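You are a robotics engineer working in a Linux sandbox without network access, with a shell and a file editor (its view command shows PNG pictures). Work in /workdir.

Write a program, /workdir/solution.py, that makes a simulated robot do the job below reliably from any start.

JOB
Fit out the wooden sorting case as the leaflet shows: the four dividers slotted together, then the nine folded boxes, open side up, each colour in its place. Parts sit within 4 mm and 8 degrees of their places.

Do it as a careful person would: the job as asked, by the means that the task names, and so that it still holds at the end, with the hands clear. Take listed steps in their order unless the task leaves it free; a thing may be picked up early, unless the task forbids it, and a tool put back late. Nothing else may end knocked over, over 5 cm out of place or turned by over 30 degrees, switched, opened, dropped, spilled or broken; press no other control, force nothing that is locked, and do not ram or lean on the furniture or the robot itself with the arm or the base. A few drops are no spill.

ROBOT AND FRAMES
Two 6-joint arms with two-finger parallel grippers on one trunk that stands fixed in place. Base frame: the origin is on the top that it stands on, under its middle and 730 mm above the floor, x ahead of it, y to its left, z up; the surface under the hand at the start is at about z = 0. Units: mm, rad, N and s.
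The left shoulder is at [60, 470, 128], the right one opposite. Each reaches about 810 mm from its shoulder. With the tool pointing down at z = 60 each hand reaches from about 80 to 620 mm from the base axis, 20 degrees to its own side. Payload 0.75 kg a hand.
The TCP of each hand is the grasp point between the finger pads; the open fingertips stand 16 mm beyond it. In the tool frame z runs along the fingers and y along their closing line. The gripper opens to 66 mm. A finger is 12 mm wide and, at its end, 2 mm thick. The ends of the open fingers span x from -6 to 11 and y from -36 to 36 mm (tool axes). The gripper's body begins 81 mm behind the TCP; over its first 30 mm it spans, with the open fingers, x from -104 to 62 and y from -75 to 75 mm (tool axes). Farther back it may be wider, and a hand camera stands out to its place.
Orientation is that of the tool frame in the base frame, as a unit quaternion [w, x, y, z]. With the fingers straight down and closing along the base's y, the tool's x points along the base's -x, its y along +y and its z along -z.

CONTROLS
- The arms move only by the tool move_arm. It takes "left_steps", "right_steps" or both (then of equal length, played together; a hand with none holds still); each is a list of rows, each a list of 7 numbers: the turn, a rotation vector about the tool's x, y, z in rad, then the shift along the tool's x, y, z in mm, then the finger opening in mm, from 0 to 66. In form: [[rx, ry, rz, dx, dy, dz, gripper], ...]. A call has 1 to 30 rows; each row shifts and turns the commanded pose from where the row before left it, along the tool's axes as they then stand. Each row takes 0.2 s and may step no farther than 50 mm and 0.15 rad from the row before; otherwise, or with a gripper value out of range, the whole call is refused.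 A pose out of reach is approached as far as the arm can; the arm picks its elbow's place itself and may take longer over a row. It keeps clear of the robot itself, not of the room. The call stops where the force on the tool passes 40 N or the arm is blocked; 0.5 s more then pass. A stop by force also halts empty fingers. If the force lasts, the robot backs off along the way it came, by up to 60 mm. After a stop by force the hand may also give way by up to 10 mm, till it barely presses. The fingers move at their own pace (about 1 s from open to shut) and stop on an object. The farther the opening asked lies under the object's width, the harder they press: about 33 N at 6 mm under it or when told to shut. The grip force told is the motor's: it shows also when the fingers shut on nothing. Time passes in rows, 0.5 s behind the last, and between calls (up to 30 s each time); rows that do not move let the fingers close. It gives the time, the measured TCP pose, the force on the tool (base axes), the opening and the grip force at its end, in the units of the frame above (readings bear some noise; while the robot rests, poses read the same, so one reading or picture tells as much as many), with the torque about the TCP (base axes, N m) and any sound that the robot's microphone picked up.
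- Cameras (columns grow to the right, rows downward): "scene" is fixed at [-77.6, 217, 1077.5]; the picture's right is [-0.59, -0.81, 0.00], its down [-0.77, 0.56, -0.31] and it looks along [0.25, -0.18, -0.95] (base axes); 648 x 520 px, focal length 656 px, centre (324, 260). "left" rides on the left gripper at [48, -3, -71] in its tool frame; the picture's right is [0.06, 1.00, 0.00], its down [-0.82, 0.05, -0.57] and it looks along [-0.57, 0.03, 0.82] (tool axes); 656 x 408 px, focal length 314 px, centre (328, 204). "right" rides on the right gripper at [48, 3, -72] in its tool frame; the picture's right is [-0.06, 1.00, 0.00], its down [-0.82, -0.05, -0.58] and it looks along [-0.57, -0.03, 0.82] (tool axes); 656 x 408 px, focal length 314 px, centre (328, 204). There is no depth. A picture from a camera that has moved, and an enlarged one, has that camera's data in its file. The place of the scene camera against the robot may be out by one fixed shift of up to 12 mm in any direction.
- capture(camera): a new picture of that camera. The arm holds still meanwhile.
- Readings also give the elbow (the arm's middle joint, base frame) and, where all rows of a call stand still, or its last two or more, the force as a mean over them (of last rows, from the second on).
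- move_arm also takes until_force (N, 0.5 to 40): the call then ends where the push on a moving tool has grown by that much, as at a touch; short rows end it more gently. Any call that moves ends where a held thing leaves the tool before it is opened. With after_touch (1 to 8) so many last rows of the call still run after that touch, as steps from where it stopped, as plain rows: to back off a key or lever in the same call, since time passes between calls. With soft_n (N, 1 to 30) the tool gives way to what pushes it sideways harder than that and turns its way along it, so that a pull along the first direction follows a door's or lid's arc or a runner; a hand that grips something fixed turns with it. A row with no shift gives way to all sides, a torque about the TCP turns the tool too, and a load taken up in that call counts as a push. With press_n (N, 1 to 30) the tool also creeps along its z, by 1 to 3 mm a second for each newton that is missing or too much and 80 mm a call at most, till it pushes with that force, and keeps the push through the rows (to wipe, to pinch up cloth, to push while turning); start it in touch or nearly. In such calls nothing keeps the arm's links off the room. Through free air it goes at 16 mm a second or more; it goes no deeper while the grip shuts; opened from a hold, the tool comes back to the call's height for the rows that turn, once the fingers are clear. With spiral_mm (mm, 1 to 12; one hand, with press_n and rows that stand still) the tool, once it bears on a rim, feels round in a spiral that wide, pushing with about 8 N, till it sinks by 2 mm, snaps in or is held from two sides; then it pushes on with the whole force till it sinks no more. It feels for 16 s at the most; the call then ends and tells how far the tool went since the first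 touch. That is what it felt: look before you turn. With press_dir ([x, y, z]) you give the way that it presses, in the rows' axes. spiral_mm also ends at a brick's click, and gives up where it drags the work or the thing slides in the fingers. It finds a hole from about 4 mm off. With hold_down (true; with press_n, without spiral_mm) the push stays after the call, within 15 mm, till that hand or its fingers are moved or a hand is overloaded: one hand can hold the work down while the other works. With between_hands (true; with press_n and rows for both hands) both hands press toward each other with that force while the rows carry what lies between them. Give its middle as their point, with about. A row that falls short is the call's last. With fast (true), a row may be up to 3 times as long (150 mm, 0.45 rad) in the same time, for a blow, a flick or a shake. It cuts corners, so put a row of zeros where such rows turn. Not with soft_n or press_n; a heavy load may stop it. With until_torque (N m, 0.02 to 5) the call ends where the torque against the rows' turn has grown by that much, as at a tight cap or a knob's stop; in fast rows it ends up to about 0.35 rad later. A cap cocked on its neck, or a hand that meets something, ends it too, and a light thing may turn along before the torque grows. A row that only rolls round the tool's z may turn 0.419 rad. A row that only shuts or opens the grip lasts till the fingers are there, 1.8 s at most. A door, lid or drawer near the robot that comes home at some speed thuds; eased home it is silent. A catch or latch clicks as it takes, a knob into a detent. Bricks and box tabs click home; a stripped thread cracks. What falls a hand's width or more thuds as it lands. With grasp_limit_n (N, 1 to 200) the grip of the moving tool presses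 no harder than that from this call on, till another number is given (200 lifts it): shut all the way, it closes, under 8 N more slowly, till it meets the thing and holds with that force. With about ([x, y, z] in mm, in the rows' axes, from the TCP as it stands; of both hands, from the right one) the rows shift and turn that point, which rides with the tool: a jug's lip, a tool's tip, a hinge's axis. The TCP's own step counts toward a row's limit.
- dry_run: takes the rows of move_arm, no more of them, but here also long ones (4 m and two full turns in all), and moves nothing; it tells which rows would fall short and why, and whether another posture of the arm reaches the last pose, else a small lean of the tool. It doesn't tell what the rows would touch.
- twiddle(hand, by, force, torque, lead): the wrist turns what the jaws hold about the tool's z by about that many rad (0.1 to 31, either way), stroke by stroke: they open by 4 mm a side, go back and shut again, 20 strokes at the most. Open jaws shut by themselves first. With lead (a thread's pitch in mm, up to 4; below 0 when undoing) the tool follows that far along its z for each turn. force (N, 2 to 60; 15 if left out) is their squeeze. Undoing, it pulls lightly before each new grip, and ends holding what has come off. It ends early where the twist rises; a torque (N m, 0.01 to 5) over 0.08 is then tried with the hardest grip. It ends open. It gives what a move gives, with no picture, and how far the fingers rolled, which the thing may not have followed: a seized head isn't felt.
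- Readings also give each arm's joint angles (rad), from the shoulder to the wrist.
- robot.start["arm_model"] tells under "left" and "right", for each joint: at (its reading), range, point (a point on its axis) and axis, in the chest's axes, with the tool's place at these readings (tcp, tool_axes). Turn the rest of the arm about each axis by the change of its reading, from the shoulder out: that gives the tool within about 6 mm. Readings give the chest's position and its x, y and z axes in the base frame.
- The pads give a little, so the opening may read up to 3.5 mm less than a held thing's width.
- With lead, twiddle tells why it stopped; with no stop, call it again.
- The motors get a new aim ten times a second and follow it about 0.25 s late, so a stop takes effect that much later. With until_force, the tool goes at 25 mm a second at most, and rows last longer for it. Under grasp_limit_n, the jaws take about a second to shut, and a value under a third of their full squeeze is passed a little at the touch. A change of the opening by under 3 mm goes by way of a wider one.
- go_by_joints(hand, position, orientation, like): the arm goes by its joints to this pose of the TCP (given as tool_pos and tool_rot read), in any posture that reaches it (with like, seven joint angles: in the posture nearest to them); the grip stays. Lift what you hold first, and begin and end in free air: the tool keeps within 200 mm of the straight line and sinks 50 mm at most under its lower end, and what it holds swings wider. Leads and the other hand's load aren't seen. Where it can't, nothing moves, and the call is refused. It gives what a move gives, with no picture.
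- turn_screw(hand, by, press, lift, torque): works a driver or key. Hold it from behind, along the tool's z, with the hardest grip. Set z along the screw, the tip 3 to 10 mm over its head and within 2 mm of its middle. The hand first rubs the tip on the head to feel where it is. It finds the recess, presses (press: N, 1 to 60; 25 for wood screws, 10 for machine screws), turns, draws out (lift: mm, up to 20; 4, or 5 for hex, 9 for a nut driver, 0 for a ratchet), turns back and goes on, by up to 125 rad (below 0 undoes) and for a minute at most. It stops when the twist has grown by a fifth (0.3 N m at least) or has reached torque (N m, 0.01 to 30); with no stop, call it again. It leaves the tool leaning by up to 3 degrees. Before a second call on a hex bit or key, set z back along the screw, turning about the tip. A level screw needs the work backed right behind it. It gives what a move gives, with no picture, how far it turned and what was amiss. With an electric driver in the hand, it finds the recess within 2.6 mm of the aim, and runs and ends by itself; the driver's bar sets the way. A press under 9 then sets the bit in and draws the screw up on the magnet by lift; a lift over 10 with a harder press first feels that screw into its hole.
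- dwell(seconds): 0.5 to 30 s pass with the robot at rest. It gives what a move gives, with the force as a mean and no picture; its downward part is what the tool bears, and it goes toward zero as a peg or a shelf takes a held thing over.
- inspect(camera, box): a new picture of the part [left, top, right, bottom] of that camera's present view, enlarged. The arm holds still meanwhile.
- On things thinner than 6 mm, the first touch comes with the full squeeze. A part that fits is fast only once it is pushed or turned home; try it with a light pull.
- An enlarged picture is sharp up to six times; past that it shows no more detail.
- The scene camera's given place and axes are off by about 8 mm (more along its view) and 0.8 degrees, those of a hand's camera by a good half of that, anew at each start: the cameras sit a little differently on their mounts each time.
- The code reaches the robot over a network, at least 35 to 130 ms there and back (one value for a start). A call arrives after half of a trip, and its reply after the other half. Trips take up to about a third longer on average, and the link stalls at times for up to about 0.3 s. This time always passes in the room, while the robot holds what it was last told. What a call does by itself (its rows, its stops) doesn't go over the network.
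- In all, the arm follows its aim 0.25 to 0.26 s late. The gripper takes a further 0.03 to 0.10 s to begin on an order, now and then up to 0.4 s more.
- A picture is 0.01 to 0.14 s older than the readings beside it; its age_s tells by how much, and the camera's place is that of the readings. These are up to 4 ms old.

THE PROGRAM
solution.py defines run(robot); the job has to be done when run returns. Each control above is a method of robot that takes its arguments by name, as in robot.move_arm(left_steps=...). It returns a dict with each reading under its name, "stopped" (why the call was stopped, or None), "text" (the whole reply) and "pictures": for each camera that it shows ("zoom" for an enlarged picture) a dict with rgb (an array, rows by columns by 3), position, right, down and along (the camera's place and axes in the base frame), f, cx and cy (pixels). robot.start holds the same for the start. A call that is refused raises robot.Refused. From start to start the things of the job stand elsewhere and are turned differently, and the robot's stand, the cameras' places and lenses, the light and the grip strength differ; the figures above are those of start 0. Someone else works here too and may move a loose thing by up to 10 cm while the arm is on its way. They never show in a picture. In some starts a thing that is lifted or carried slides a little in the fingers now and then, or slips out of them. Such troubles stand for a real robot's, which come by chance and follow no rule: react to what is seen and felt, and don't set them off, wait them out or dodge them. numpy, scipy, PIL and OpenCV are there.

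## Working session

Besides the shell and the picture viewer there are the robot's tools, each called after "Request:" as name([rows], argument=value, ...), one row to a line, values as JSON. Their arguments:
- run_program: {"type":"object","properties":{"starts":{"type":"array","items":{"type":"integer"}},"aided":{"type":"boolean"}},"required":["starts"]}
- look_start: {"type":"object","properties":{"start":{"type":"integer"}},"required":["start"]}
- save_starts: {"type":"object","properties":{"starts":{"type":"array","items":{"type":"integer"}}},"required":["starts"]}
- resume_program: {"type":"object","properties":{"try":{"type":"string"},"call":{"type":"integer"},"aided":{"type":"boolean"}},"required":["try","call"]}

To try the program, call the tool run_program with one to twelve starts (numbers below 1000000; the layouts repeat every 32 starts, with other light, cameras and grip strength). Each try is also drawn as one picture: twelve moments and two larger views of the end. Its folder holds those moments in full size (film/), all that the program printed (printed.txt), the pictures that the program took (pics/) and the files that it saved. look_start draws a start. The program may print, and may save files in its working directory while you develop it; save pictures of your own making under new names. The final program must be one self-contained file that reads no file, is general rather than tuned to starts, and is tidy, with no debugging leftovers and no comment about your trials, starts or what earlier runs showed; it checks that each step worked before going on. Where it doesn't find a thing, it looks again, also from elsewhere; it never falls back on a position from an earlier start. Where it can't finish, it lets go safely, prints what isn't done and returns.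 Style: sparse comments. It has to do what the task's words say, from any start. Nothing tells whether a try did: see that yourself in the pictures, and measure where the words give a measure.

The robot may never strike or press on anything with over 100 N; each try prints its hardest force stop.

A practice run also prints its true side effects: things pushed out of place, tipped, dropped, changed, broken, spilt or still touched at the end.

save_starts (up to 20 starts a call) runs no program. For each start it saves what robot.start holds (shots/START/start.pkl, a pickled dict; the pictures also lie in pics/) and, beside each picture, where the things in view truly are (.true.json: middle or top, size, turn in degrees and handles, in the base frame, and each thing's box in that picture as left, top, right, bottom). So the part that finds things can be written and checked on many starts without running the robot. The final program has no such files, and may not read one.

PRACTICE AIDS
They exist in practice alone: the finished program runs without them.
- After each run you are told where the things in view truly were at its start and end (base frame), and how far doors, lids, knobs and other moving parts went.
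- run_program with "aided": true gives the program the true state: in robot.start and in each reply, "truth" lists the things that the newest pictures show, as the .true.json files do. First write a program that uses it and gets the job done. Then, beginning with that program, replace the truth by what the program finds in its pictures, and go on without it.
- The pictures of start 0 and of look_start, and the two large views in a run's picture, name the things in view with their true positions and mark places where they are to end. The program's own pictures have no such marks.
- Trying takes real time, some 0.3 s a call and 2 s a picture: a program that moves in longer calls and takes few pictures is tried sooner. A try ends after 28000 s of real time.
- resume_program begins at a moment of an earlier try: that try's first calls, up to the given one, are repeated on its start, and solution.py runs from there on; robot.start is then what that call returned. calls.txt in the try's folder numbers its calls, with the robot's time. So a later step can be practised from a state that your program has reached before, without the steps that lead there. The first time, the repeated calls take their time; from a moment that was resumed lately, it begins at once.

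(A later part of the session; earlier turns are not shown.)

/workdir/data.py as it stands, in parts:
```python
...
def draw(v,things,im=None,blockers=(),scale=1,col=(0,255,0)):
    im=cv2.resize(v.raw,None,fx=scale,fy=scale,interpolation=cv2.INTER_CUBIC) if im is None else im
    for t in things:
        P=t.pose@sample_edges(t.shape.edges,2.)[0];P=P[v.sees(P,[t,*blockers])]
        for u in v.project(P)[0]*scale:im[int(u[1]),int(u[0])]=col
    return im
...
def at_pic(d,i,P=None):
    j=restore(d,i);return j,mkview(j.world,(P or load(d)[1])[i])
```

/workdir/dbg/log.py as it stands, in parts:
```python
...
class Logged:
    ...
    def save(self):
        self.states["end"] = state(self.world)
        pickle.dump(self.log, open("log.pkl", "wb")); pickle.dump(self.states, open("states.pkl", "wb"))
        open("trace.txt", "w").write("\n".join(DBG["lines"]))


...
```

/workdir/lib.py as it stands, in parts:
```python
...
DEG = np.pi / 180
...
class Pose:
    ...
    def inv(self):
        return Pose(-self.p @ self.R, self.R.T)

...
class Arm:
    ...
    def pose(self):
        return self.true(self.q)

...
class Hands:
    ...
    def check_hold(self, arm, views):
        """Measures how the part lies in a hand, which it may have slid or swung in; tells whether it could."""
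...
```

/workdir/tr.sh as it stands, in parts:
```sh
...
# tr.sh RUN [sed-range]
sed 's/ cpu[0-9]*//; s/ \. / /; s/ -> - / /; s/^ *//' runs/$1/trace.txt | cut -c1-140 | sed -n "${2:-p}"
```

Request:
run_program(starts=[27,28,30,31,32,33,35,36,37,39,48,61])

```text
start 27: the program ran to its end; ended at 720 s after 437 calls; force stops 0; side effects: none; picture: runs/020_start27/film.png
truly, at the start (base frame, mm): wooden sorting case middle [329.0, 82.0, 20.0], turned -90.0 degrees; dark divider middle [169.0, 303.0, 17.0], turned 33.0 degrees; dark divider middle [349.0, 315.0, 17.0], turned -90.0 degrees; white divider middle [237.0, 208.0, 17.0], turned -178.0 degrees; white divider middle [468.0, 330.0, 17.0], turned -91.0 degrees; red card cell middle [343.0, -170.0, 23.0], turned -27.0 degrees; orange card cell middle [428.0, -212.0, 23.0], turned 106.0 degrees; yellow card cell middle [190.0, -75.0, 23.0], turned -113.0 degrees; green card cell middle [228.0, -354.0, 14.0], turned -45.0 degrees; teal card cell middle [143.0, -229.0, 20.0], turned -169.0 degrees; blue card cell middle [442.0, -91.0, 23.0], turned 47.0 degrees; purple card cell middle [172.0, 41.0, 23.0], turned 172.0 degrees; pink card cell middle [238.0, -239.0, 23.0], turned -21.0 degrees; white card cell middle [417.0, -348.0, 14.0], turned 102.0 degrees; sorting case board middle [422.0, 70.0, 8.0], turned -90.0 degrees; sorting case leaflet middle [588.0, 70.0, 142.0], turned -90.0 degrees
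truly, at the end (base frame, mm): wooden sorting case middle [330.0, 82.0, 20.0], turned -90.0 degrees; dark divider middle [299.0, 82.0, 23.0], turned 90.0 degrees; dark divider middle [360.0, 82.0, 23.0], turned -90.0 degrees; white divider middle [330.0, 113.0, 23.0], turned -180.0 degrees; white divider middle [330.0, 51.0, 23.0], turned -180.0 degrees; red card cell middle [391.0, 144.0, 29.0], turned 0.0 degrees; orange card cell middle [392.0, 82.0, 29.0], turned 90.0 degrees; yellow card cell middle [390.0, 21.0, 29.0], turned -90.0 degrees; green card cell middle [328.0, 144.0, 29.0], turned 0.0 degrees; teal card cell middle [331.0, 82.0, 29.0], turned 90.0 degrees; blue card cell middle [331.0, 20.0, 29.0], turned 90.0 degrees; purple card cell middle [267.0, 143.0, 29.0], turned 180.0 degrees; pink card cell middle [269.0, 83.0, 29.0], turned 0.0 degrees; white card cell middle [268.0, 21.0, 29.0], turned 89.0 degrees
All parts are in place.
time 720.3 cpu 67

start 28: the program ran to its end; ended at 763 s after 442 calls; force stops 0; side effects: none; picture: runs/020_start28/film.png
truly, at the start (base frame, mm): wooden sorting case middle [315.0, 96.0, 20.0], turned -92.0 degrees; dark divider middle [224.0, 333.0, 17.0], turned -92.0 degrees; dark divider middle [308.0, 421.0, 17.0], turned 89.0 degrees; white divider middle [284.0, 331.0, 17.0], turned -92.0 degrees; white divider middle [404.0, 326.0, 17.0], turned -92.0 degrees; red card cell middle [261.0, -78.0, 23.0], turned 139.0 degrees; orange card cell middle [45.0, -251.0, 14.0], turned -43.0 degrees; yellow card cell middle [158.0, -66.0, 23.0], turned 2.0 degrees; green card cell middle [206.0, -332.0, 14.0], turned 120.0 degrees; teal card cell middle [174.0, -180.0, 23.0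], turned 20.0 degrees; blue card cell middle [460.0, -269.0, 23.0], turned -43.0 degrees; purple card cell middle [173.0, 149.0, 23.0], turned 87.0 degrees; pink card cell middle [169.0, 13.0, 23.0], turned 177.0 degrees; white card cell middle [305.0, -298.0, 19.0], turned 39.0 degrees; sorting case board middle [407.0, 81.0, 8.0], turned -92.0 degrees; sorting case leaflet middle [573.0, 74.0, 142.0], turned -92.0 degrees
truly, at the end (base frame, mm): wooden sorting case middle [315.0, 96.0, 20.0], turned -92.0 degrees; dark divider middle [284.0, 97.0, 23.0], turned -92.0 degrees; dark divider middle [346.0, 95.0, 23.0], turned 88.0 degrees; white divider middle [316.0, 127.0, 23.0], turned -2.0 degrees; white divider middle [314.0, 65.0, 23.0], turned -2.0 degrees; red card cell middle [379.0, 155.0, 29.0], turned 177.0 degrees; orange card cell middle [375.0, 92.0, 29.0], turned -92.0 degrees; yellow card cell middle [375.0, 33.0, 29.0], turned -92.0 degrees; green card cell middle [316.0, 157.0, 29.0], turned 88.0 degrees; teal card cell middle [315.0, 96.0, 29.0], turned -2.0 degrees; blue card cell middle [315.0, 34.0, 29.0], turned -2.0 degrees; purple card cell middle [255.0, 159.0, 29.0], turned 88.0 degrees; pink card cell middle [254.0, 99.0, 29.0], turned 88.0 degrees; white card cell middle [251.0, 38.0, 29.0], turned 88.0 degrees
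Trying again: the red box is not seen to sit in its cell.
Trying again: the white box is not seen to sit in its cell.
All parts are in place.
time 763.2 cpu 69

start 30: the program ran to its end; ended at 649 s after 387 calls; force stops 0; side effects: none; picture: runs/020_start30/film.png
truly, at the start (base frame, mm): wooden sorting case middle [300.0, 58.0, 20.0], turned -89.0 degrees; dark divider middle [246.0, 377.0, 17.0], turned -111.0 degrees; dark divider middle [318.0, 291.0, 17.0], turned -89.0 degrees; white divider middle [99.0, 210.0, 14.0], turned -122.0 degrees; white divider middle [378.0, 292.0, 17.0], turned -89.0 degrees; red card cell middle [250.0, -175.0, 23.0], turned 157.0 degrees; orange card cell middle [369.0, -391.0, 14.0], turned 99.0 degrees; yellow card cell middle [132.0, -133.0, 23.0], turned 170.0 degrees; green card cell middle [116.0, -278.0, 20.0], turned -14.0 degrees; teal card cell middle [466.0, -256.0, 23.0], turned -28.0 degrees; blue card cell middle [127.0, 77.0, 23.0], turned 151.0 degrees; purple card cell middle [396.0, -163.0, 23.0], turned -107.0 degrees; pink card cell middle [224.0, -254.0, 23.0], turned 174.0 degrees; white card cell middle [284.0, -334.0, 19.0], turned 146.0 degrees; sorting case board middle [393.0, 47.0, 8.0], turned -89.0 degrees; sorting case leaflet middle [559.0, 49.0, 142.0], turned -89.0 degrees
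truly, at the end (base frame, mm): wooden sorting case middle [300.0, 58.0, 20.0], turned -89.0 degrees; dark divider middle [269.0, 58.0, 23.0], turned -89.0 degrees; dark divider middle [331.0, 58.0, 23.0], turned -89.0 degrees; white divider middle [300.0, 89.0, 23.0], turned -179.0 degrees; white divider middle [301.0, 27.0, 23.0], turned -179.0 degrees; red card cell middle [362.0, 120.0, 29.0], turned -179.0 degrees; orange card cell middle [362.0, 57.0, 29.0], turned 91.0 degrees; yellow card cell middle [362.0, -4.0, 29.0], turned -179.0 degrees; green card cell middle [300.0, 119.0, 29.0], turned 1.0 degrees; teal card cell middle [302.0, 57.0, 29.0], turned 0.0 degrees; blue card cell middle [300.0, -5.0, 29.0], turned -179.0 degrees; purple card cell middle [239.0, 119.0, 29.0], turned -89.0 degrees; pink card cell middle [239.0, 56.0, 29.0], turned -180.0 degrees; white card cell middle [240.0, -6.0, 29.0], turned -179.0 degrees
All parts are in place.
time 649.1 cpu 63

start 31: the program ran to its end; ended at 685 s after 433 calls; force stops 0; side effects: none; picture: runs/020_start31/film.png
truly, at the start (base frame, mm): wooden sorting case middle [280.0, -18.0, 20.0], turned -90.0 degrees; dark divider middle [135.0, 274.0, 17.0], turned 93.0 degrees; dark divider middle [330.0, 257.0, 17.0], turned 105.0 degrees; white divider middle [415.0, 169.0, 17.0], turned 93.0 degrees; white divider middle [239.0, 215.0, 17.0], turned 65.0 degrees; red card cell middle [111.0, -183.0, 23.0], turned -77.0 degrees; orange card cell middle [399.0, -415.0, 19.0], turned -49.0 degrees; yellow card cell middle [206.0, -184.0, 23.0], turned 1.0 degrees; green card cell middle [442.0, -314.0, 23.0], turned -177.0 degrees; teal card cell middle [263.0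, -444.0, 14.0], turned -104.0 degrees; blue card cell middle [113.0, 50.0, 23.0], turned 153.0 degrees; purple card cell middle [298.0, -227.0, 23.0], turned -150.0 degrees; pink card cell middle [190.0, -298.0, 23.0], turned 135.0 degrees; white card cell middle [341.0, -316.0, 23.0], turned -153.0 degrees; sorting case board middle [372.0, -30.0, 8.0], turned -90.0 degrees; sorting case leaflet middle [538.0, -30.0, 142.0], turned -90.0 degrees
truly, at the end (base frame, mm): wooden sorting case middle [280.0, -18.0, 20.0], turned -90.0 degrees; dark divider middle [310.0, -18.0, 23.0], turned -90.0 degrees; dark divider middle [249.0, -18.0, 23.0], turned 90.0 degrees; white divider middle [280.0, -49.0, 23.0], turned 180.0 degrees; white divider middle [280.0, 13.0, 23.0], turned 0.0 degrees; red card cell middle [342.0, 43.0, 29.0], turned -90.0 degrees; orange card cell middle [340.0, -18.0, 29.0], turned -90.0 degrees; yellow card cell middle [341.0, -80.0, 29.0], turned 0.0 degrees; green card cell middle [281.0, 42.0, 29.0], turned 180.0 degrees; teal card cell middle [279.0, -19.0, 29.0], turned -90.0 degrees; blue card cell middle [280.0, -81.0, 29.0], turned 180.0 degrees; purple card cell middle [218.0, 43.0, 29.0], turned -90.0 degrees; pink card cell middle [218.0, -19.0, 29.0], turned 180.0 degrees; white card cell middle [218.0, -80.0, 29.0], turned -180.0 degrees
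All parts are in place.
time 685.4 cpu 67

start 32: the program ran to its end; ended at 804 s after 508 calls; force stops 0; side effects: none; picture: runs/020_start32/film.png
truly, at the start (base frame, mm): wooden sorting case middle [279.0, 82.0, 20.0], turned -90.0 degrees; dark divider middle [88.0, 161.0, 8.0], turned -96.0 degrees; dark divider middle [411.0, 220.0, 17.0], turned 92.0 degrees; white divider middle [239.0, 315.0, 17.0], turned -90.0 degrees; white divider middle [299.0, 343.0, 17.0], turned 63.0 degrees; red card cell middle [107.0, -33.0, 23.0], turned -49.0 degrees; orange card cell middle [205.0, -119.0, 23.0], turned -95.0 degrees; yellow card cell middle [245.0, -374.0, 14.0], turned -10.0 degrees; green card cell middle [220.0, -243.0, 23.0], turned -109.0 degrees; teal card cell middle [98.0, -226.0, 21.0], turned 136.0 degrees; blue card cell middle [49.0, -317.0, 14.0], turned -82.0 degrees; purple card cell middle [319.0, -154.0, 23.0], turned -80.0 degrees; pink card cell middle [113.0, -113.0, 23.0], turned -93.0 degrees; white card cell middle [367.0, -363.0, 14.0], turned 142.0 degrees; sorting case board middle [372.0, 70.0, 8.0], turned -90.0 degrees; sorting case leaflet middle [538.0, 70.0, 142.0], turned -90.0 degrees
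truly, at the end (base frame, mm): wooden sorting case middle [279.0, 82.0, 20.0], turned -90.0 degrees; dark divider middle [310.0, 82.0, 23.0], turned -90.0 degrees; dark divider middle [248.0, 82.0, 23.0], turned 90.0 degrees; white divider middle [279.0, 51.0, 23.0], turned -180.0 degrees; white divider middle [279.0, 113.0, 23.0], turned 0.0 degrees; red card cell middle [340.0, 144.0, 29.0], turned -90.0 degrees; orange card cell middle [340.0, 83.0, 29.0], turned -90.0 degrees; yellow card cell middle [340.0, 20.0, 29.0], turned -90.0 degrees; green card cell middle [279.0, 144.0, 29.0], turned -90.0 degrees; teal card cell middle [279.0, 82.0, 29.0], turned 0.0 degrees; blue card cell middle [280.0, 19.0, 29.0], turned 0.0 degrees; purple card cell middle [217.0, 145.0, 29.0], turned -90.0 degrees; pink card cell middle [217.0, 82.0, 29.0], turned -90.0 degrees; white card cell middle [217.0, 21.0, 29.0], turned 180.0 degrees
Trying again: the dark divider did not slide in.
Trying again: the dark divider did not slide in.
All parts are in place.
time 803.8 cpu 82

start 33: the program ran to its end; ended at 661 s after 397 calls; force stops 0; side effects: none; picture: runs/020_start33/film.png
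truly, at the start (base frame, mm): wooden sorting case middle [274.0, 41.0, 20.0], turned -89.0 degrees; dark divider middle [129.0, 180.0, 17.0], turned -99.0 degrees; dark divider middle [290.0, 274.0, 17.0], turned -89.0 degrees; white divider middle [313.0, 252.0, 17.0], turned -91.0 degrees; white divider middle [198.0, 316.0, 17.0], turned 82.0 degrees; red card cell middle [318.0, -226.0, 23.0], turned -131.0 degrees; orange card cell middle [458.0, -312.0, 23.0], turned -98.0 degrees; yellow card cell middle [111.0, -100.0, 23.0], turned -180.0 degrees; green card cell middle [378.0, -401.0, 14.0], turned -31.0 degrees; teal card cell middle [241.0, -340.0, 20.0], turned -175.0 degrees; blue card cell middle [121.0, -9.0, 23.0], turned -161.0 degrees; purple card cell middle [331.0, -150.0, 23.0], turned 0.0 degrees; pink card cell middle [200.0, -150.0, 23.0], turned 135.0 degrees; white card cell middle [84.0, -263.0, 19.0], turned 96.0 degrees; sorting case board middle [367.0, 31.0, 8.0], turned -89.0 degrees; sorting case leaflet middle [533.0, 34.0, 142.0], turned -89.0 degrees
truly, at the end (base frame, mm): wooden sorting case middle [274.0, 41.0, 20.0], turned -89.0 degrees; dark divider middle [243.0, 40.0, 23.0], turned -89.0 degrees; dark divider middle [305.0, 41.0, 23.0], turned -89.0 degrees; white divider middle [274.0, 71.0, 23.0], turned -179.0 degrees; white divider middle [275.0, 10.0, 23.0], turned 1.0 degrees; red card cell middle [336.0, 102.0, 29.0], turned -89.0 degrees; orange card cell middle [336.0, 42.0, 29.0], turned -89.0 degrees; yellow card cell middle [339.0, -19.0, 29.0], turned -179.0 degrees; green card cell middle [275.0, 101.0, 29.0], turned 1.0 degrees; teal card cell middle [273.0, 42.0, 29.0], turned -179.0 degrees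; blue card cell middle [275.0, -21.0, 29.0], turned -179.0 degrees; purple card cell middle [211.0, 100.0, 29.0], turned 1.0 degrees; pink card cell middle [214.0, 39.0, 29.0], turned 91.0 degrees; white card cell middle [213.0, -22.0, 29.0], turned 91.0 degrees
All parts are in place.
time 661.1 cpu 68

start 35: the program ran to its end; ended at 614 s after 376 calls; force stops 0; side effects: none; picture: runs/020_start35/film.png
truly, at the start (base frame, mm): wooden sorting case middle [238.0, -27.0, 20.0], turned -5.0 degrees; dark divider middle [279.0, 312.0, 17.0], turned -110.0 degrees; dark divider middle [389.0, 206.0, 17.0], turned -86.0 degrees; white divider middle [441.0, 246.0, 17.0], turned 78.0 degrees; white divider middle [143.0, 271.0, 9.0], turned -70.0 degrees; red card cell middle [436.0, -446.0, 14.0], turned 64.0 degrees; orange card cell middle [146.0, -301.0, 21.0], turned 152.0 degrees; yellow card cell middle [148.0, -216.0, 21.0], turned 66.0 degrees; green card cell middle [399.0, -316.0, 23.0], turned 96.0 degrees; teal card cell middle [315.0, -470.0, 14.0], turned -19.0 degrees; blue card cell middle [323.0, -180.0, 23.0], turned -88.0 degrees; purple card cell middle [246.0, -187.0, 23.0], turned 173.0 degrees; pink card cell middle [400.0, -31.0, 23.0], turned 167.0 degrees; white card cell middle [322.0, -299.0, 23.0], turned -74.0 degrees
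truly, at the end (base frame, mm): wooden sorting case middle [238.0, -27.0, 20.0], turned -5.0 degrees; dark divider middle [235.0, -57.0, 23.0], turned 175.0 degrees; dark divider middle [241.0, 4.0, 23.0], turned -5.0 degrees; white divider middle [207.0, -24.0, 23.0], turned 85.0 degrees; white divider middle [269.0, -29.0, 23.0], turned 85.0 degrees; red card cell middle [182.0, 39.0, 29.0], turned 85.0 degrees; orange card cell middle [243.0, 35.0, 29.0], turned 175.0 degrees; yellow card cell middle [304.0, 29.0, 29.0], turned -5.0 degrees; green card cell middle [177.0, -23.0, 29.0], turned 175.0 degrees; teal card cell middle [240.0, -27.0, 29.0], turned -5.0 degrees; blue card cell middle [300.0, -33.0, 29.0], turned -5.0 degrees; purple card cell middle [173.0, -84.0, 29.0], turned 175.0 degrees; pink card cell middle [232.0, -89.0, 29.0], turned 85.0 degrees; white card cell middle [294.0, -93.0, 29.0], turned -94.0 degrees
All parts are in place.
time 614.0 cpu 61

start 36: the program ran to its end; ended at 803 s after 472 calls; force stops 0; side effects: none; picture: runs/020_start36/film.png
truly, at the start (base frame, mm): wooden sorting case middle [308.0, 96.0, 20.0], turned -90.0 degrees; dark divider middle [170.0, 242.0, 17.0], turned 79.0 degrees; dark divider middle [391.0, 427.0, 17.0], turned 140.0 degrees; white divider middle [231.0, 353.0, 17.0], turned -83.0 degrees; white divider middle [441.0, 109.0, 17.0], turned -88.0 degrees; red card cell middle [113.0, -110.0, 19.0], turned 26.0 degrees; orange card cell middle [379.0, -162.0, 23.0], turned -64.0 degrees; yellow card cell middle [374.0, -239.0, 23.0], turned -1.0 degrees; green card cell middle [227.0, -242.0, 23.0], turned 174.0 degrees; teal card cell middle [475.0, -182.0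, 23.0], turned 85.0 degrees; blue card cell middle [153.0, 45.0, 23.0], turned 13.0 degrees; purple card cell middle [425.0, -77.0, 23.0], turned 104.0 degrees; pink card cell middle [306.0, -382.0, 14.0], turned -100.0 degrees; white card cell middle [119.0, -257.0, 20.0], turned 102.0 degrees; sorting case board middle [401.0, 85.0, 8.0], turned -90.0 degrees; sorting case leaflet middle [567.0, 85.0, 142.0], turned -90.0 degrees
truly, at the end (base frame, mm): wooden sorting case middle [309.0, 97.0, 20.0], turned -90.0 degrees; dark divider middle [278.0, 97.0, 23.0], turned 90.0 degrees; dark divider middle [339.0, 97.0, 23.0], turned 90.0 degrees; white divider middle [308.0, 66.0, 23.0], turned 0.0 degrees; white divider middle [308.0, 127.0, 23.0], turned 0.0 degrees; red card cell middle [369.0, 158.0, 29.0], turned 1.0 degrees; orange card cell middle [369.0, 97.0, 29.0], turned -90.0 degrees; yellow card cell middle [371.0, 37.0, 29.0], turned 0.0 degrees; green card cell middle [308.0, 158.0, 29.0], turned 90.0 degrees; teal card cell middle [307.0, 96.0, 29.0], turned 0.0 degrees; blue card cell middle [308.0, 35.0, 29.0], turned 0.0 degrees; purple card cell middle [246.0, 159.0, 29.0], turned -179.0 degrees; pink card cell middle [247.0, 97.0, 29.0], turned -179.0 degrees; white card cell middle [248.0, 34.0, 29.0], turned 91.0 degrees
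Trying again: the pink box does not go into its cell.
Trying again: the right arm does not reach.
All parts are in place.
time 803.4 cpu 81

start 37: the program ran to its end; ended at 791 s after 486 calls; force stops 0; side effects: none; picture: runs/020_start37/film.png
truly, at the start (base frame, mm): wooden sorting case middle [270.0, -12.0, 20.0], turned -4.0 degrees; dark divider middle [192.0, 272.0, 17.0], turned -146.0 degrees; dark divider middle [352.0, 240.0, 17.0], turned 71.0 degrees; white divider middle [289.0, 215.0, 17.0], turned -90.0 degrees; white divider middle [461.0, 299.0, 17.0], turned -105.0 degrees; red card cell middle [310.0, -358.0, 23.0], turned -109.0 degrees; orange card cell middle [413.0, -272.0, 23.0], turned -59.0 degrees; yellow card cell middle [209.0, -284.0, 23.0], turned -6.0 degrees; green card cell middle [504.0, -449.0, 14.0], turned 16.0 degrees; teal card cell middle [130.0, -232.0, 19.0], turned 161.0 degrees; blue card cell middle [437.0, 31.0, 23.0], turned -139.0 degrees; purple card cell middle [397.0, -188.0, 23.0], turned -166.0 degrees; pink card cell middle [323.0, -452.0, 14.0], turned -10.0 degrees; white card cell middle [496.0, -298.0, 23.0], turned 114.0 degrees; sorting case leaflet middle [588.0, -30.0, 142.0], turned -90.0 degrees; sorting case board middle [422.0, -30.0, 8.0], turned -90.0 degrees
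truly, at the end (base frame, mm): wooden sorting case middle [270.0, -12.0, 20.0], turned -4.0 degrees; dark divider middle [268.0, -43.0, 23.0], turned 176.0 degrees; dark divider middle [272.0, 18.0, 23.0], turned -4.0 degrees; white divider middle [239.0, -10.0, 23.0], turned -94.0 degrees; white divider middle [301.0, -15.0, 23.0], turned -94.0 degrees; red card cell middle [213.0, 53.0, 29.0], turned -94.0 degrees; orange card cell middle [276.0, 47.0, 29.0], turned -95.0 degrees; yellow card cell middle [337.0, 43.0, 29.0], turned -94.0 degrees; green card cell middle [210.0, -8.0, 29.0], turned -5.0 degrees; teal card cell middle [271.0, -12.0, 29.0], turned 175.0 degrees; blue card cell middle [332.0, -17.0, 29.0], turned 176.0 degrees; purple card cell middle [205.0, -70.0, 29.0], turned 175.0 degrees; pink card cell middle [266.0, -73.0, 29.0], turned -5.0 degrees; white card cell middle [327.0, -78.0, 29.0], turned 86.0 degrees
All parts are in place.
time 791.3 cpu 66

start 39: the program ran to its end; ended at 793 s after 445 calls; force stops 0; side effects: none; picture: runs/020_start39/film.png
truly, at the start (base frame, mm): wooden sorting case middle [353.0, -12.0, 20.0], turned -88.0 degrees; dark divider middle [346.0, 202.0, 17.0], turned 179.0 degrees; dark divider middle [113.0, 213.0, 9.0], turned 127.0 degrees; white divider middle [147.0, 34.0, 17.0], turned -98.0 degrees; white divider middle [408.0, 317.0, 17.0], turned 67.0 degrees; red card cell middle [311.0, -243.0, 23.0], turned -86.0 degrees; orange card cell middle [482.0, -429.0, 14.0], turned -47.0 degrees; yellow card cell middle [168.0, -112.0, 23.0], turned -175.0 degrees; green card cell middle [197.0, -256.0, 23.0], turned 128.0 degrees; teal card cell middle [371.0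, -465.0, 14.0], turned 81.0 degrees; blue card cell middle [310.0, -159.0, 23.0], turned -87.0 degrees; purple card cell middle [398.0, -158.0, 23.0], turned -86.0 degrees; pink card cell middle [281.0, -444.0, 14.0], turned -67.0 degrees; white card cell middle [426.0, -239.0, 23.0], turned 75.0 degrees; sorting case board middle [406.0, -7.0, 8.0], turned -89.0 degrees; sorting case leaflet middle [573.0, -4.0, 142.0], turned -89.0 degrees
truly, at the end (base frame, mm): wooden sorting case middle [354.0, -12.0, 20.0], turned -88.0 degrees; dark divider middle [323.0, -13.0, 23.0], turned -88.0 degrees; dark divider middle [385.0, -11.0, 23.0], turned 92.0 degrees; white divider middle [355.0, -43.0, 23.0], turned -178.0 degrees; white divider middle [353.0, 19.0, 23.0], turned -178.0 degrees; red card cell middle [415.0, 51.0, 29.0], turned -88.0 degrees; orange card cell middle [414.0, -12.0, 29.0], turned -89.0 degrees; yellow card cell middle [416.0, -72.0, 29.0], turned -88.0 degrees; green card cell middle [353.0, 49.0, 29.0], turned 91.0 degrees; teal card cell middle [355.0, -13.0, 29.0], turned 2.0 degrees; blue card cell middle [356.0, -74.0, 29.0], turned -88.0 degrees; purple card cell middle [291.0, 46.0, 29.0], turned -88.0 degrees; pink card cell middle [292.0, -13.0, 29.0], turned -87.0 degrees; white card cell middle [296.0, -76.0, 29.0], turned 93.0 degrees
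Trying again: the dark divider did not slide in.
All parts are in place.
time 793.1 cpu 80

start 48: the program ran to its end; ended at 731 s after 435 calls; force stops 0; side effects: none; picture: runs/020_start48/film.png
truly, at the start (base frame, mm): wooden sorting case middle [319.0, 90.0, 20.0], turned -89.0 degrees; dark divider middle [264.0, 311.0, 17.0], turned -109.0 degrees; dark divider middle [364.0, 411.0, 17.0], turned -93.0 degrees; white divider middle [109.0, 275.0, 2.0], turned -101.0 degrees; white divider middle [394.0, 325.0, 17.0], turned -89.0 degrees; red card cell middle [124.0, -94.0, 19.0], turned 57.0 degrees; orange card cell middle [333.0, -343.0, 14.0], turned 123.0 degrees; yellow card cell middle [304.0, -165.0, 23.0], turned 177.0 degrees; green card cell middle [499.0, -265.0, 23.0], turned -58.0 degrees; teal card cell middle [409.0, -133.0, 23.0], turned -124.0 degrees; blue card cell middle [493.0, -185.0, 23.0], turned -171.0 degrees; purple card cell middle [276.0, -70.0, 23.0], turned -174.0 degrees; pink card cell middle [158.0, -187.0, 23.0], turned 170.0 degrees; white card cell middle [208.0, -390.0, 14.0], turned 102.0 degrees; sorting case board middle [412.0, 80.0, 8.0], turned -89.0 degrees; sorting case leaflet middle [578.0, 84.0, 142.0], turned -89.0 degrees
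truly, at the end (base frame, mm): wooden sorting case middle [319.0, 89.0, 20.0], turned -89.0 degrees; dark divider middle [289.0, 89.0, 23.0], turned -89.0 degrees; dark divider middle [350.0, 90.0, 23.0], turned -89.0 degrees; white divider middle [320.0, 59.0, 23.0], turned 1.0 degrees; white divider middle [319.0, 120.0, 23.0], turned 1.0 degrees; red card cell middle [379.0, 154.0, 29.0], turned 91.0 degrees; orange card cell middle [380.0, 91.0, 29.0], turned 92.0 degrees; yellow card cell middle [384.0, 28.0, 29.0], turned -179.0 degrees; green card cell middle [316.0, 149.0, 29.0], turned -89.0 degrees; teal card cell middle [319.0, 89.0, 29.0], turned -88.0 degrees; blue card cell middle [322.0, 27.0, 29.0], turned -179.0 degrees; purple card cell middle [255.0, 149.0, 29.0], turned -88.0 degrees; pink card cell middle [256.0, 89.0, 29.0], turned -179.0 degrees; white card cell middle [262.0, 26.0, 29.0], turned 91.0 degrees
All parts are in place.
time 731.2 cpu 75

start 61: the program ran to its end; ended at 768 s after 452 calls; force stops 0; side effects: none; picture: runs/020_start61/film.png
truly, at the start (base frame, mm): wooden sorting case middle [330.0, 194.0, 20.0], turned -96.0 degrees; dark divider middle [206.0, 482.0, 17.0], turned -66.0 degrees; dark divider middle [455.0, 479.0, 17.0], turned -91.0 degrees; white divider middle [283.0, 443.0, 17.0], turned -92.0 degrees; white divider middle [403.0, 438.0, 17.0], turned -92.0 degrees; red card cell middle [434.0, -250.0, 14.0], turned -57.0 degrees; orange card cell middle [225.0, -257.0, 14.0], turned -166.0 degrees; yellow card cell middle [304.0, -15.0, 23.0], turned 41.0 degrees; green card cell middle [120.0, -44.0, 21.0], turned -169.0 degrees; teal card cell middle [107.0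, -145.0, 19.0], turned -170.0 degrees; blue card cell middle [165.0, 292.0, 23.0], turned 158.0 degrees; purple card cell middle [406.0, 28.0, 23.0], turned -63.0 degrees; pink card cell middle [312.0, -105.0, 23.0], turned -78.0 degrees; white card cell middle [441.0, -144.0, 23.0], turned 173.0 degrees; sorting case board middle [405.0, 192.0, 8.0], turned -92.0 degrees; sorting case leaflet middle [571.0, 185.0, 142.0], turned -92.0 degrees
truly, at the end (base frame, mm): wooden sorting case middle [330.0, 194.0, 20.0], turned -96.0 degrees; dark divider middle [360.0, 191.0, 23.0], turned -96.0 degrees; dark divider middle [299.0, 197.0, 23.0], turned -95.0 degrees; white divider middle [333.0, 225.0, 23.0], turned -6.0 degrees; white divider middle [327.0, 164.0, 23.0], turned -6.0 degrees; red card cell middle [397.0, 250.0, 29.0], turned -95.0 degrees; orange card cell middle [391.0, 189.0, 29.0], turned 175.0 degrees; yellow card cell middle [384.0, 126.0, 29.0], turned 84.0 degrees; green card cell middle [336.0, 256.0, 29.0], turned 175.0 degrees; teal card cell middle [329.0, 194.0, 29.0], turned 174.0 degrees; blue card cell middle [324.0, 133.0, 29.0], turned 175.0 degrees; purple card cell middle [274.0, 261.0, 29.0], turned -95.0 degrees; pink card cell middle [269.0, 200.0, 29.0], turned -96.0 degrees; white card cell middle [261.0, 140.0, 29.0], turned 174.0 degrees; sorting case board middle [405.0, 192.0, 8.0], turned -92.0 degrees; sorting case leaflet middle [571.0, 185.0, 142.0], turned -92.0 degrees
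All parts are in place.
time 767.9 cpu 67
```

```bash
cd /workdir; rm -rf src_old5; cp -r src src_old5; f(){ grep -v " case \(scene\|left\|right\) " runs/$1/trace.txt | grep -B$3 -A$4 "$2" | sed 's/ cpu[0-9]*//; s/  */ /g; s/ \. / /; s/-> - //' | cut -c1-150; }; f 020_start32 "! slot_in" 8 0; echo; f 020_start39 "! slot_in" 8 0; echo; f 020_start36 "! drop_in" 10 22
```

```text
 152.3 c74 p31 check_hold left -> True (3.7 1.1 12.2 y0.0 t180) in case (0.0 30.7 32.1 y180.0 t0) 3 views s0.67 n281
 154.5 c77 p33 perch dark divider (312.7 83.6 22.9 y90.2 t0) -> True ('s0.88 n118', array([[ 3.5, -2.6, -3. ], [ 3.5, -1.6, -1.8]]))
 154.5 c77 p33 is_home dark divider -> False (-3.4 32.8 11.6 y-179.7 t0)
 156.3 c80 p35 perch dark divider (312.7 83.6 22.9 y90.2 t0) -> True ('s0.86 n95', array([[ 3.3, -2.7, -3.2], [ 3.3, -0.8, -0.9]]))
 156.3 c80 p35 is_home dark divider -> False (-3.2 32.4 12.0 y-179.4 t1)
 159.1 c81 p35 slide left (311.6 79.9 34.0 y90.2 t180) 4 [-0.4 -0.5 -0.3]
 160.7 c82 p35 shut left dark divider 4.0 w3.4 (7.4 0.0 12.9 y0.0 t180)
 163.0 c83 p35 slide left (311.7 78.3 98.4 y90.5 t180) 10 [ 0.5 -0.4 -0.2]
 163.0 c83 p35 ! slot_in the dark divider did not slide in
--
 264.2 c153 p65 check_hold left -> True (3.1 1.0 12.3 y-0.0 t180) in case (-0.2 30.6 32.3 y179.9 t0) 3 views s0.71 n286
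 266.3 c156 p67 perch dark divider (312.5 83.4 22.8 y90.2 t0) -> True ('s0.84 n103', array([[ 2.2, -1.9, -2.2], [ 2.2, -0.3, -0.4]]))
 266.3 c156 p67 is_home dark divider -> False (-2.1 31.8 12.7 y-179.5 t1)
 268.2 c159 p69 perch dark divider (312.5 83.4 22.8 y90.2 t0) -> True ('s0.83 n92', array([[ 4.2, -3.9, -4.1], [ 4.1, -0.2, -0.2]]))
 268.2 c159 p69 is_home dark divider -> False (-4.0 32.7 11.8 y-178.9 t1)
 271.0 c160 p69 slide left (311.5 80.2 33.9 y90.2 t180) 4 [-1.2 -0.7 -0.2]
 272.7 c161 p69 shut left dark divider 4.0 w3.4 (7.8 0.0 13.1 y0.0 t179)
 275.0 c162 p69 slide left (311.4 79.4 97.6 y90.1 t180) 10 [ 0.2 -0.4 0.6]
 275.0 c162 p69 ! slot_in the dark divider did not slide in

 181.7 c79 p32 check_hold left -> True (16.3 -1.0 13.1 y-0.2 t180) in case (0.1 -31.0 33.9 y-0.0 t0) 3 views s0.24 n298
 184.2 c82 p34 perch dark divider (320.7 -14.1 22.8 y-88.4 t0) -> True ('s0.73 n116', array([[-0.1, -0.8, 3.1], [-0.1, 0.4, 0.3]]))
 184.2 c82 p34 is_home dark divider -> False (0.0 -30.9 15.7 y0.4 t1)
 186.0 c85 p36 perch dark divider (320.7 -14.1 22.8 y-88.4 t0) -> True ('s0.73 n116', array([[-0. , -0.9, 3.3], [-0.1, 0.4, 0.3]]))
 186.0 c85 p36 is_home dark divider -> False (0.1 -30.9 15.8 y0.4 t1)
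 188.5 c86 p36 slide left (319.3 2.1 38.6 y-88.6 t180) 4 [-1.3 -2. 2.6]
 190.0 c87 p36 shut left dark divider 4.0 w3.2 (14.4 -0.0 16.8 y0.0 t179)
 192.4 c88 p36 slide left (319.6 1.3 104.0 y-88.5 t179) 10 [ 0.2 -1.1 3.4]
 192.4 c88 p36 ! slot_in the dark divider did not slide in

 685.8 c408 p140 track pink box -> True (304.2 -383.2 12.8 y80.6 t1) s0.85 n144
 687.7 c409 p140 settle right (304.9 -383.1 58.2 y-99.6 t169) [-0.1 -0.5 0.4]
 689.5 c411 p141 slide right (304.5 -383.1 34.2 y-99.6 t169) [-0.4 -1.2 0.8]
 691.2 c412 p141 shut right pink box 53.0 w52.3 (3.1 -0.0 21.9 y180.0 t168)
 693.6 c413 p141 slide right (305.3 -383.9 98.7 y-99.8 t169) 10 [-0.9 -0.2 0.2]
 693.6 c413 p141 > drop_in right (0.0 -61.3 19.5 y180.0 t0)
 699.5 c416 p142 check_hold right -> True (5.0 -0.4 23.1 y179.7 t167) in case (2.6 -60.6 74.4 y-179.7 t2) 1 views s0.80 n322
 702.0 c417 p142 settle right (244.7 96.8 84.8 y-89.9 t167) 8 [ 0.7 -0.1 1.5]
 702.0 c418 p143 check_hold right -> True (4.8 -0.3 22.9 y179.6 t167) in case (-0.3 -60.9 54.3 y-179.9 t0) 1 views s0.79 n328
 704.1 c419 p143 slide right (244.8 96.7 54.0 y-90.0 t167) [2.6 0.8 7.1]
 704.1 c419 p143 ! drop_in the pink box does not go into its cell
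 704.1 c419 p143 > recover pink box
 706.5 c420 p143 slide right (245.9 97.5 126.0 y-89.9 t167) 10 [1.9 0.2 6.7]
 706.5 c420 p143 > drop_in right (0.0 -61.3 19.5 y180.0 t0)
 707.2 c422 p144 check_hold right -> True (3.3 0.0 21.8 y178.8 t177) in case (-1.8 -61.2 75.3 y-179.1 t11) 1 views s0.53 n328
 707.2 c422 p144 ! settle the right arm does not reach
 707.2 c422 p144 ! drop_in the right arm does not reach
 707.2 c422 p144 > recover pink box
 709.8 c423 p144 slide right (244.3 97.0 170.9 y-90.1 t167) 10 [ 1.4 -0.3 0.6]
 709.8 c423 p144 > set_down right (100.0 0.0 13.5 y0.0 t0)
 715.3 c425 p144 settle right (102.9 0.9 55.3 y178.9 t177) [-0.6 1. -0.2]
 716.9 c426 p144 slide right (102.9 0.9 34.8 y178.9 t177) [0.9 1.1 1.6]
 720.6 c428 p144 slide right (104.0 4.4 101.4 y178.7 t178) 10 [ 0.6 0.1 -1.4]
 720.6 c428 p144 > pick pink box .
 720.6 c428 p144 route pink box -> plan 1.8 left g0.0 open66 (245.7 97.3 27.9 y0.0 t0) 
 727.5 c431 p145 track pink box -> True (100.7 -0.7 13.8 y-0.6 t3) s0.81 n198
 729.4 c432 p145 settle left (105.1 0.3 58.6 y179.4 t177) [-0.3 -0.8 0.6]
 731.2 c434 p146 slide left (105.1 -0.3 34.6 y179.4 t177) [-0.3 1.3 -0.8]
 733.2 c435 p146 shut left pink box 53.0 w52.3 (3.2 -0.0 20.2 y180.0 t180)
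 735.6 c436 p146 slide left (104.7 1.4 97.9 y179.7 t177) 10 [-1.5 -0.5 -1.6]
 735.6 c436 p146 > drop_in left (0.0 -61.3 19.5 y90.0 t0)
 737.1 c438 p147 check_hold left -> True (3.2 0.5 19.5 y179.7 t177) in case (0.5 -60.4 74.1 y90.7 t3) 1 views s0.79 n289
 739.1 c439 p147 settle left (249.4 95.0 80.4 y-179.9 t177) 8 [-0.8 -0.1 0.1]
 739.1 c440 p148 check_hold left -> True (2.9 0.7 19.7 y179.7 t177) in case (-0.1 -62.0 52.4 y90.3 t0) 1 views s0.77 n289
 741.0 c441 p148 slide left (248.9 94.4 49.7 y-179.9 t177) [ 0.1 0.1 -0.7]
 744.3 c443 p148 slide left (248.7 97.6 113.8 y-180.0 t177) 10 [-1.6 -0. -0.6]
 745.3 c445 p149 perch pink box (245.3 94.0 27.6 y0.4 t0) -> True ('s0.87 n66', array([[ 0.1, -0.1, 0.6], [ 0.1, -0.2, 0.5]]))
 745.3 c445 p149 is_home pink box -> True (0.2 -61.2 19.5 y90.0 t0)
 745.3 c445 p149 > fit white box
```

```bash
cd /workdir && f(){ grep -v " case \(scene\|left\|right\) " runs/$1/trace.txt | grep -B$3 -A$4 "$2" | sed 's/ cpu[0-9]*//; s/  */ /g; s/ \. / /; s/-> - //' | cut -c1-150; }; f 020_start28 "! drop_in" 10 6
```

```text
 378.7 c206 p91 shut left red box 53.0 w52.1 (1.7 -0.0 23.0 y-90.0 t168)
 381.1 c207 p91 slide left (255.2 -75.9 109.5 y-40.8 t166) 10 [ 1.1 0.5 -5.6]
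 381.1 c207 p91 > drop_in left (-61.3 61.3 19.5 y180.0 t0)
 383.4 c209 p92 check_hold left -> True (2.5 -0.4 20.9 y-91.9 t170) in case (-61.2 60.0 76.4 y-178.8 t5) 1 views s0.64 n380
 385.4 c210 p92 settle left (372.7 153.8 81.7 y-3.9 t170) 8 [-0.6 0.1 -0.7]
 385.4 c211 p93 check_hold left -> True (2.6 0.7 21.5 y-89.1 t171) in case (-60.3 61.0 51.1 y178.3 t5) 1 views s0.40 n294
 387.9 c212 p93 slide left (372.7 156.4 51.9 y-1.0 t171) [ 1.5 -1.3 4.9]
 391.1 c214 p93 slide left (371.8 157.0 119.8 y-1.0 t171) 10 [-1.1 -1.2 -0.2]
 392.1 c216 p94 perch red box (378.5 155.5 28.6 y88.1 t0) -> True ('s0.95 n56', array([[-0.4, 4.9, 8.5], [-0.4, 5.5, 8.7]]))
 392.1 c216 p94 is_home red box -> False (-60.9 60.2 27.5 y-179.3 t17)
 392.1 c216 p94 ! drop_in the red box is not seen to sit in its cell
 392.1 c216 p94 > recover red box
 392.1 c216 p94 > seek red box
 392.1 c216 p94 > look_over .
 398.4 c219 p95 > locate case
 401.6 c222 p97 perch red box (379.1 155.1 28.8 y-92.0 t0) -> True ('s0.87 n121', array([[ 0.5, -5.8, 8.4], [ 0.5, -5.6, 8.3]]))
 401.6 c222 p97 is_home red box -> False (-60.8 59.8 27.2 y0.3 t18)
--
 705.8 c416 p149 shut right white box 53.0 w52.1 (2.1 0.0 20.8 y-90.0 t180)
 708.2 c417 p149 slide right (300.5 -302.3 103.7 y-50.2 t173) 10 [0.1 0.6 0.2]
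 708.2 c417 p149 > drop_in right (61.3 -61.3 19.5 y180.0 t0)
 714.6 c420 p150 check_hold right -> True (2.7 -0.1 20.9 y-89.3 t179) in case (61.2 -59.9 75.3 y179.2 t1) 1 views s0.78 n284
 718.7 c422 p150 settle right (248.9 36.6 81.3 y-1.3 t179) 8 [-0.1 0.5 -0.6]
 718.7 c423 p151 check_hold right -> True (2.3 -0.0 20.8 y-89.3 t179) in case (60.8 -61.7 51.9 y180.0 t0) 1 views s0.76 n284
 721.2 c424 p151 slide right (249.2 36.9 50.6 y-1.1 t179) [-0.1 0.8 0.2]
 724.6 c426 p151 slide right (249.0 37.4 113.4 y-1.1 t179) 10 [ 0.7 0.2 -4. ]
 725.7 c428 p152 perch white box (251.2 36.8 27.6 y88.0 t0) -> True ('s0.78 n56', array([[1.4, 6.6, 9.2], [1.4, 6.8, 9.3]]))
 725.7 c428 p152 is_home white box -> False (59.9 -64.0 28.1 y-179.8 t18)
 725.7 c428 p152 ! drop_in the white box is not seen to sit in its cell
 725.7 c428 p152 > recover white box
 725.7 c428 p152 > seek white box
 725.7 c428 p152 > look_over .
 732.9 c431 p153 > locate case
 739.5 c434 p155 perch white box (251.2 37.3 27.9 y-92.0 t0) -> True ('s0.84 n65', array([[ 0.2, 0.3, -0.3], [ 0.2, 0.7, -0.4]]))
 739.5 c434 p155 is_home white box -> True (61.6 -60.8 19.5 y-0.0 t0)
```

```bash
cd /workdir && cat > /tmp/t7.py <<'E'
import sys,re; sys.path.insert(0,'.')
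from data import *
import lib
ims=[]
for d,i in (('020_start28',93),('018_start10',92),('019_start13',103),('020_start36',143)):
    j,v=at_pic('runs/'+d,i);w=j.world;arm=v.owner;M=[]
    B=lib.believable
    def spy(m,*a):M.append(m);return B(m,*a)
    lib.believable=spy;h0=arm.hold;j.hands.check_hold(arm,[v]);lib.believable=B
    print(d,'prior',h0.p,round(h0.yaw/DEG,1),round(np.arccos(h0.R[2,2])/DEG,1))
    for m in sorted(set(M),key=lambda m:-m.merit)[:5]:
        h=arm.pose.inv()@m.pose;print('   ',h.p,round(h.yaw/DEG,1),round(np.arccos(h.R[2,2])/DEG,1),'s%.2f n%d merit %.0f strain %.1f'%(m.support,m.count,m.merit,m.strain),m.doubt*[1,1,1,57,57,57])
    v.raw=np.clip(v.raw*1.5,0,255).astype(np.uint8)
    ims.append(draw(v,[arm.held],scale=2)[40:620,380:1020])
Image.fromarray(np.vstack([np.hstack(ims[:2]),np.hstack(ims[2:])])).save('o.png')
E
python /tmp/t7.py
```

```text
020_start28 prior [ 2.47 -0.43 20.91] -91.9 170.1
    [ 2.63  0.72 21.53] -89.1 171.0 s0.62 n380 merit 77 strain 10.0 [0.12 0.11 0.17 0.2  0.28 0.1 ]
    [ 2.69  1.25 21.08] -90.0 170.3 s0.62 n382 merit 75 strain 14.7 [0.13 0.11 0.17 0.19 0.31 0.1 ]
    [ 2.71  1.25 21.07] -90.0 170.3 s0.62 n382 merit 75 strain 0.4 [0.13 0.11 0.17 0.19 0.31 0.1 ]
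    [ 2.7   1.24 21.09] -90.0 170.2 s0.62 n382 merit 75 strain 1.1 [0.13 0.11 0.17 0.19 0.31 0.1 ]
    [ 2.69  1.25 21.09] -90.0 170.3 s0.62 n382 merit 75 strain 3.6 [0.13 0.11 0.17 0.19 0.31 0.1 ]
018_start10 prior [ 5.78 -0.06 16.83] -89.8 170.9
    [ 5.75 -0.11 17.45] -90.8 170.4 s0.64 n374 merit 84 strain 8.1 [0.12 0.11 0.16 0.19 0.29 0.09]
    [ 5.75 -0.11 17.44] -90.8 170.3 s0.64 n374 merit 84 strain 1.0 [0.12 0.11 0.16 0.19 0.29 0.09]
    [ 5.75 -0.11 17.44] -90.8 170.4 s0.64 n374 merit 84 strain 0.2 [0.12 0.11 0.16 0.19 0.29 0.09]
    [ 5.74 -0.11 17.47] -90.8 170.5 s0.64 n374 merit 84 strain 15.0 [0.12 0.11 0.16 0.19 0.3  0.09]
    [ 5.75 -0.11 17.45] -90.8 170.4 s0.64 n374 merit 83 strain 0.2 [0.12 0.11 0.16 0.19 0.29 0.09]
019_start13 prior [ 2.58 -0.46 19.61] 87.2 167.1
    [ 2.21 -0.43 19.37] 87.3 166.9 s0.71 n387 merit 110 strain 0.0 [0.12 0.11 0.17 0.18 0.24 0.09]
    [ 2.24  2.18 19.29] 89.0 166.6 s0.70 n381 merit 109 strain 1.1 [0.12 0.11 0.16 0.18 0.23 0.09]
    [ 0.06  1.01 22.6 ] 87.9 160.9 s0.75 n308 merit 102 strain 3.5 [0.11 0.11 0.17 0.2  0.21 0.09]
    [ 3.46  0.47 19.64] 87.1 162.4 s0.65 n320 merit 73 strain 2.4 [0.12 0.11 0.2  0.21 0.22 0.1 ]
    [ 3.7   0.26 18.35] 86.9 161.6 s0.64 n318 merit 71 strain 2.6 [0.12 0.11 0.2  0.21 0.23 0.1 ]
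020_start36 prior [ 4.97 -0.38 23.12] 179.7 167.2
    [ 4.79 -0.33 22.91] 179.6 167.3 s0.79 n331 merit 121 strain 0.6 [0.12 0.11 0.15 0.21 0.13 0.12]
    [ 4.78 -0.33 22.95] 179.6 167.3 s0.79 n328 merit 121 strain 0.7 [0.12 0.11 0.14 0.21 0.13 0.12]
    [ 4.79 -0.33 22.9 ] 179.6 167.3 s0.79 n331 merit 121 strain 0.0 [0.12 0.11 0.15 0.21 0.13 0.12]
    [ 4.79 -0.32 22.9 ] 179.6 167.3 s0.78 n330 merit 120 strain 0.0 [0.12 0.11 0.15 0.21 0.13 0.12]
    [ 4.75 -0.33 23.21] 179.7 167.3 s0.78 n322 merit 115 strain 0.0 [0.12 0.12 0.15 0.22 0.13 0.12]
```

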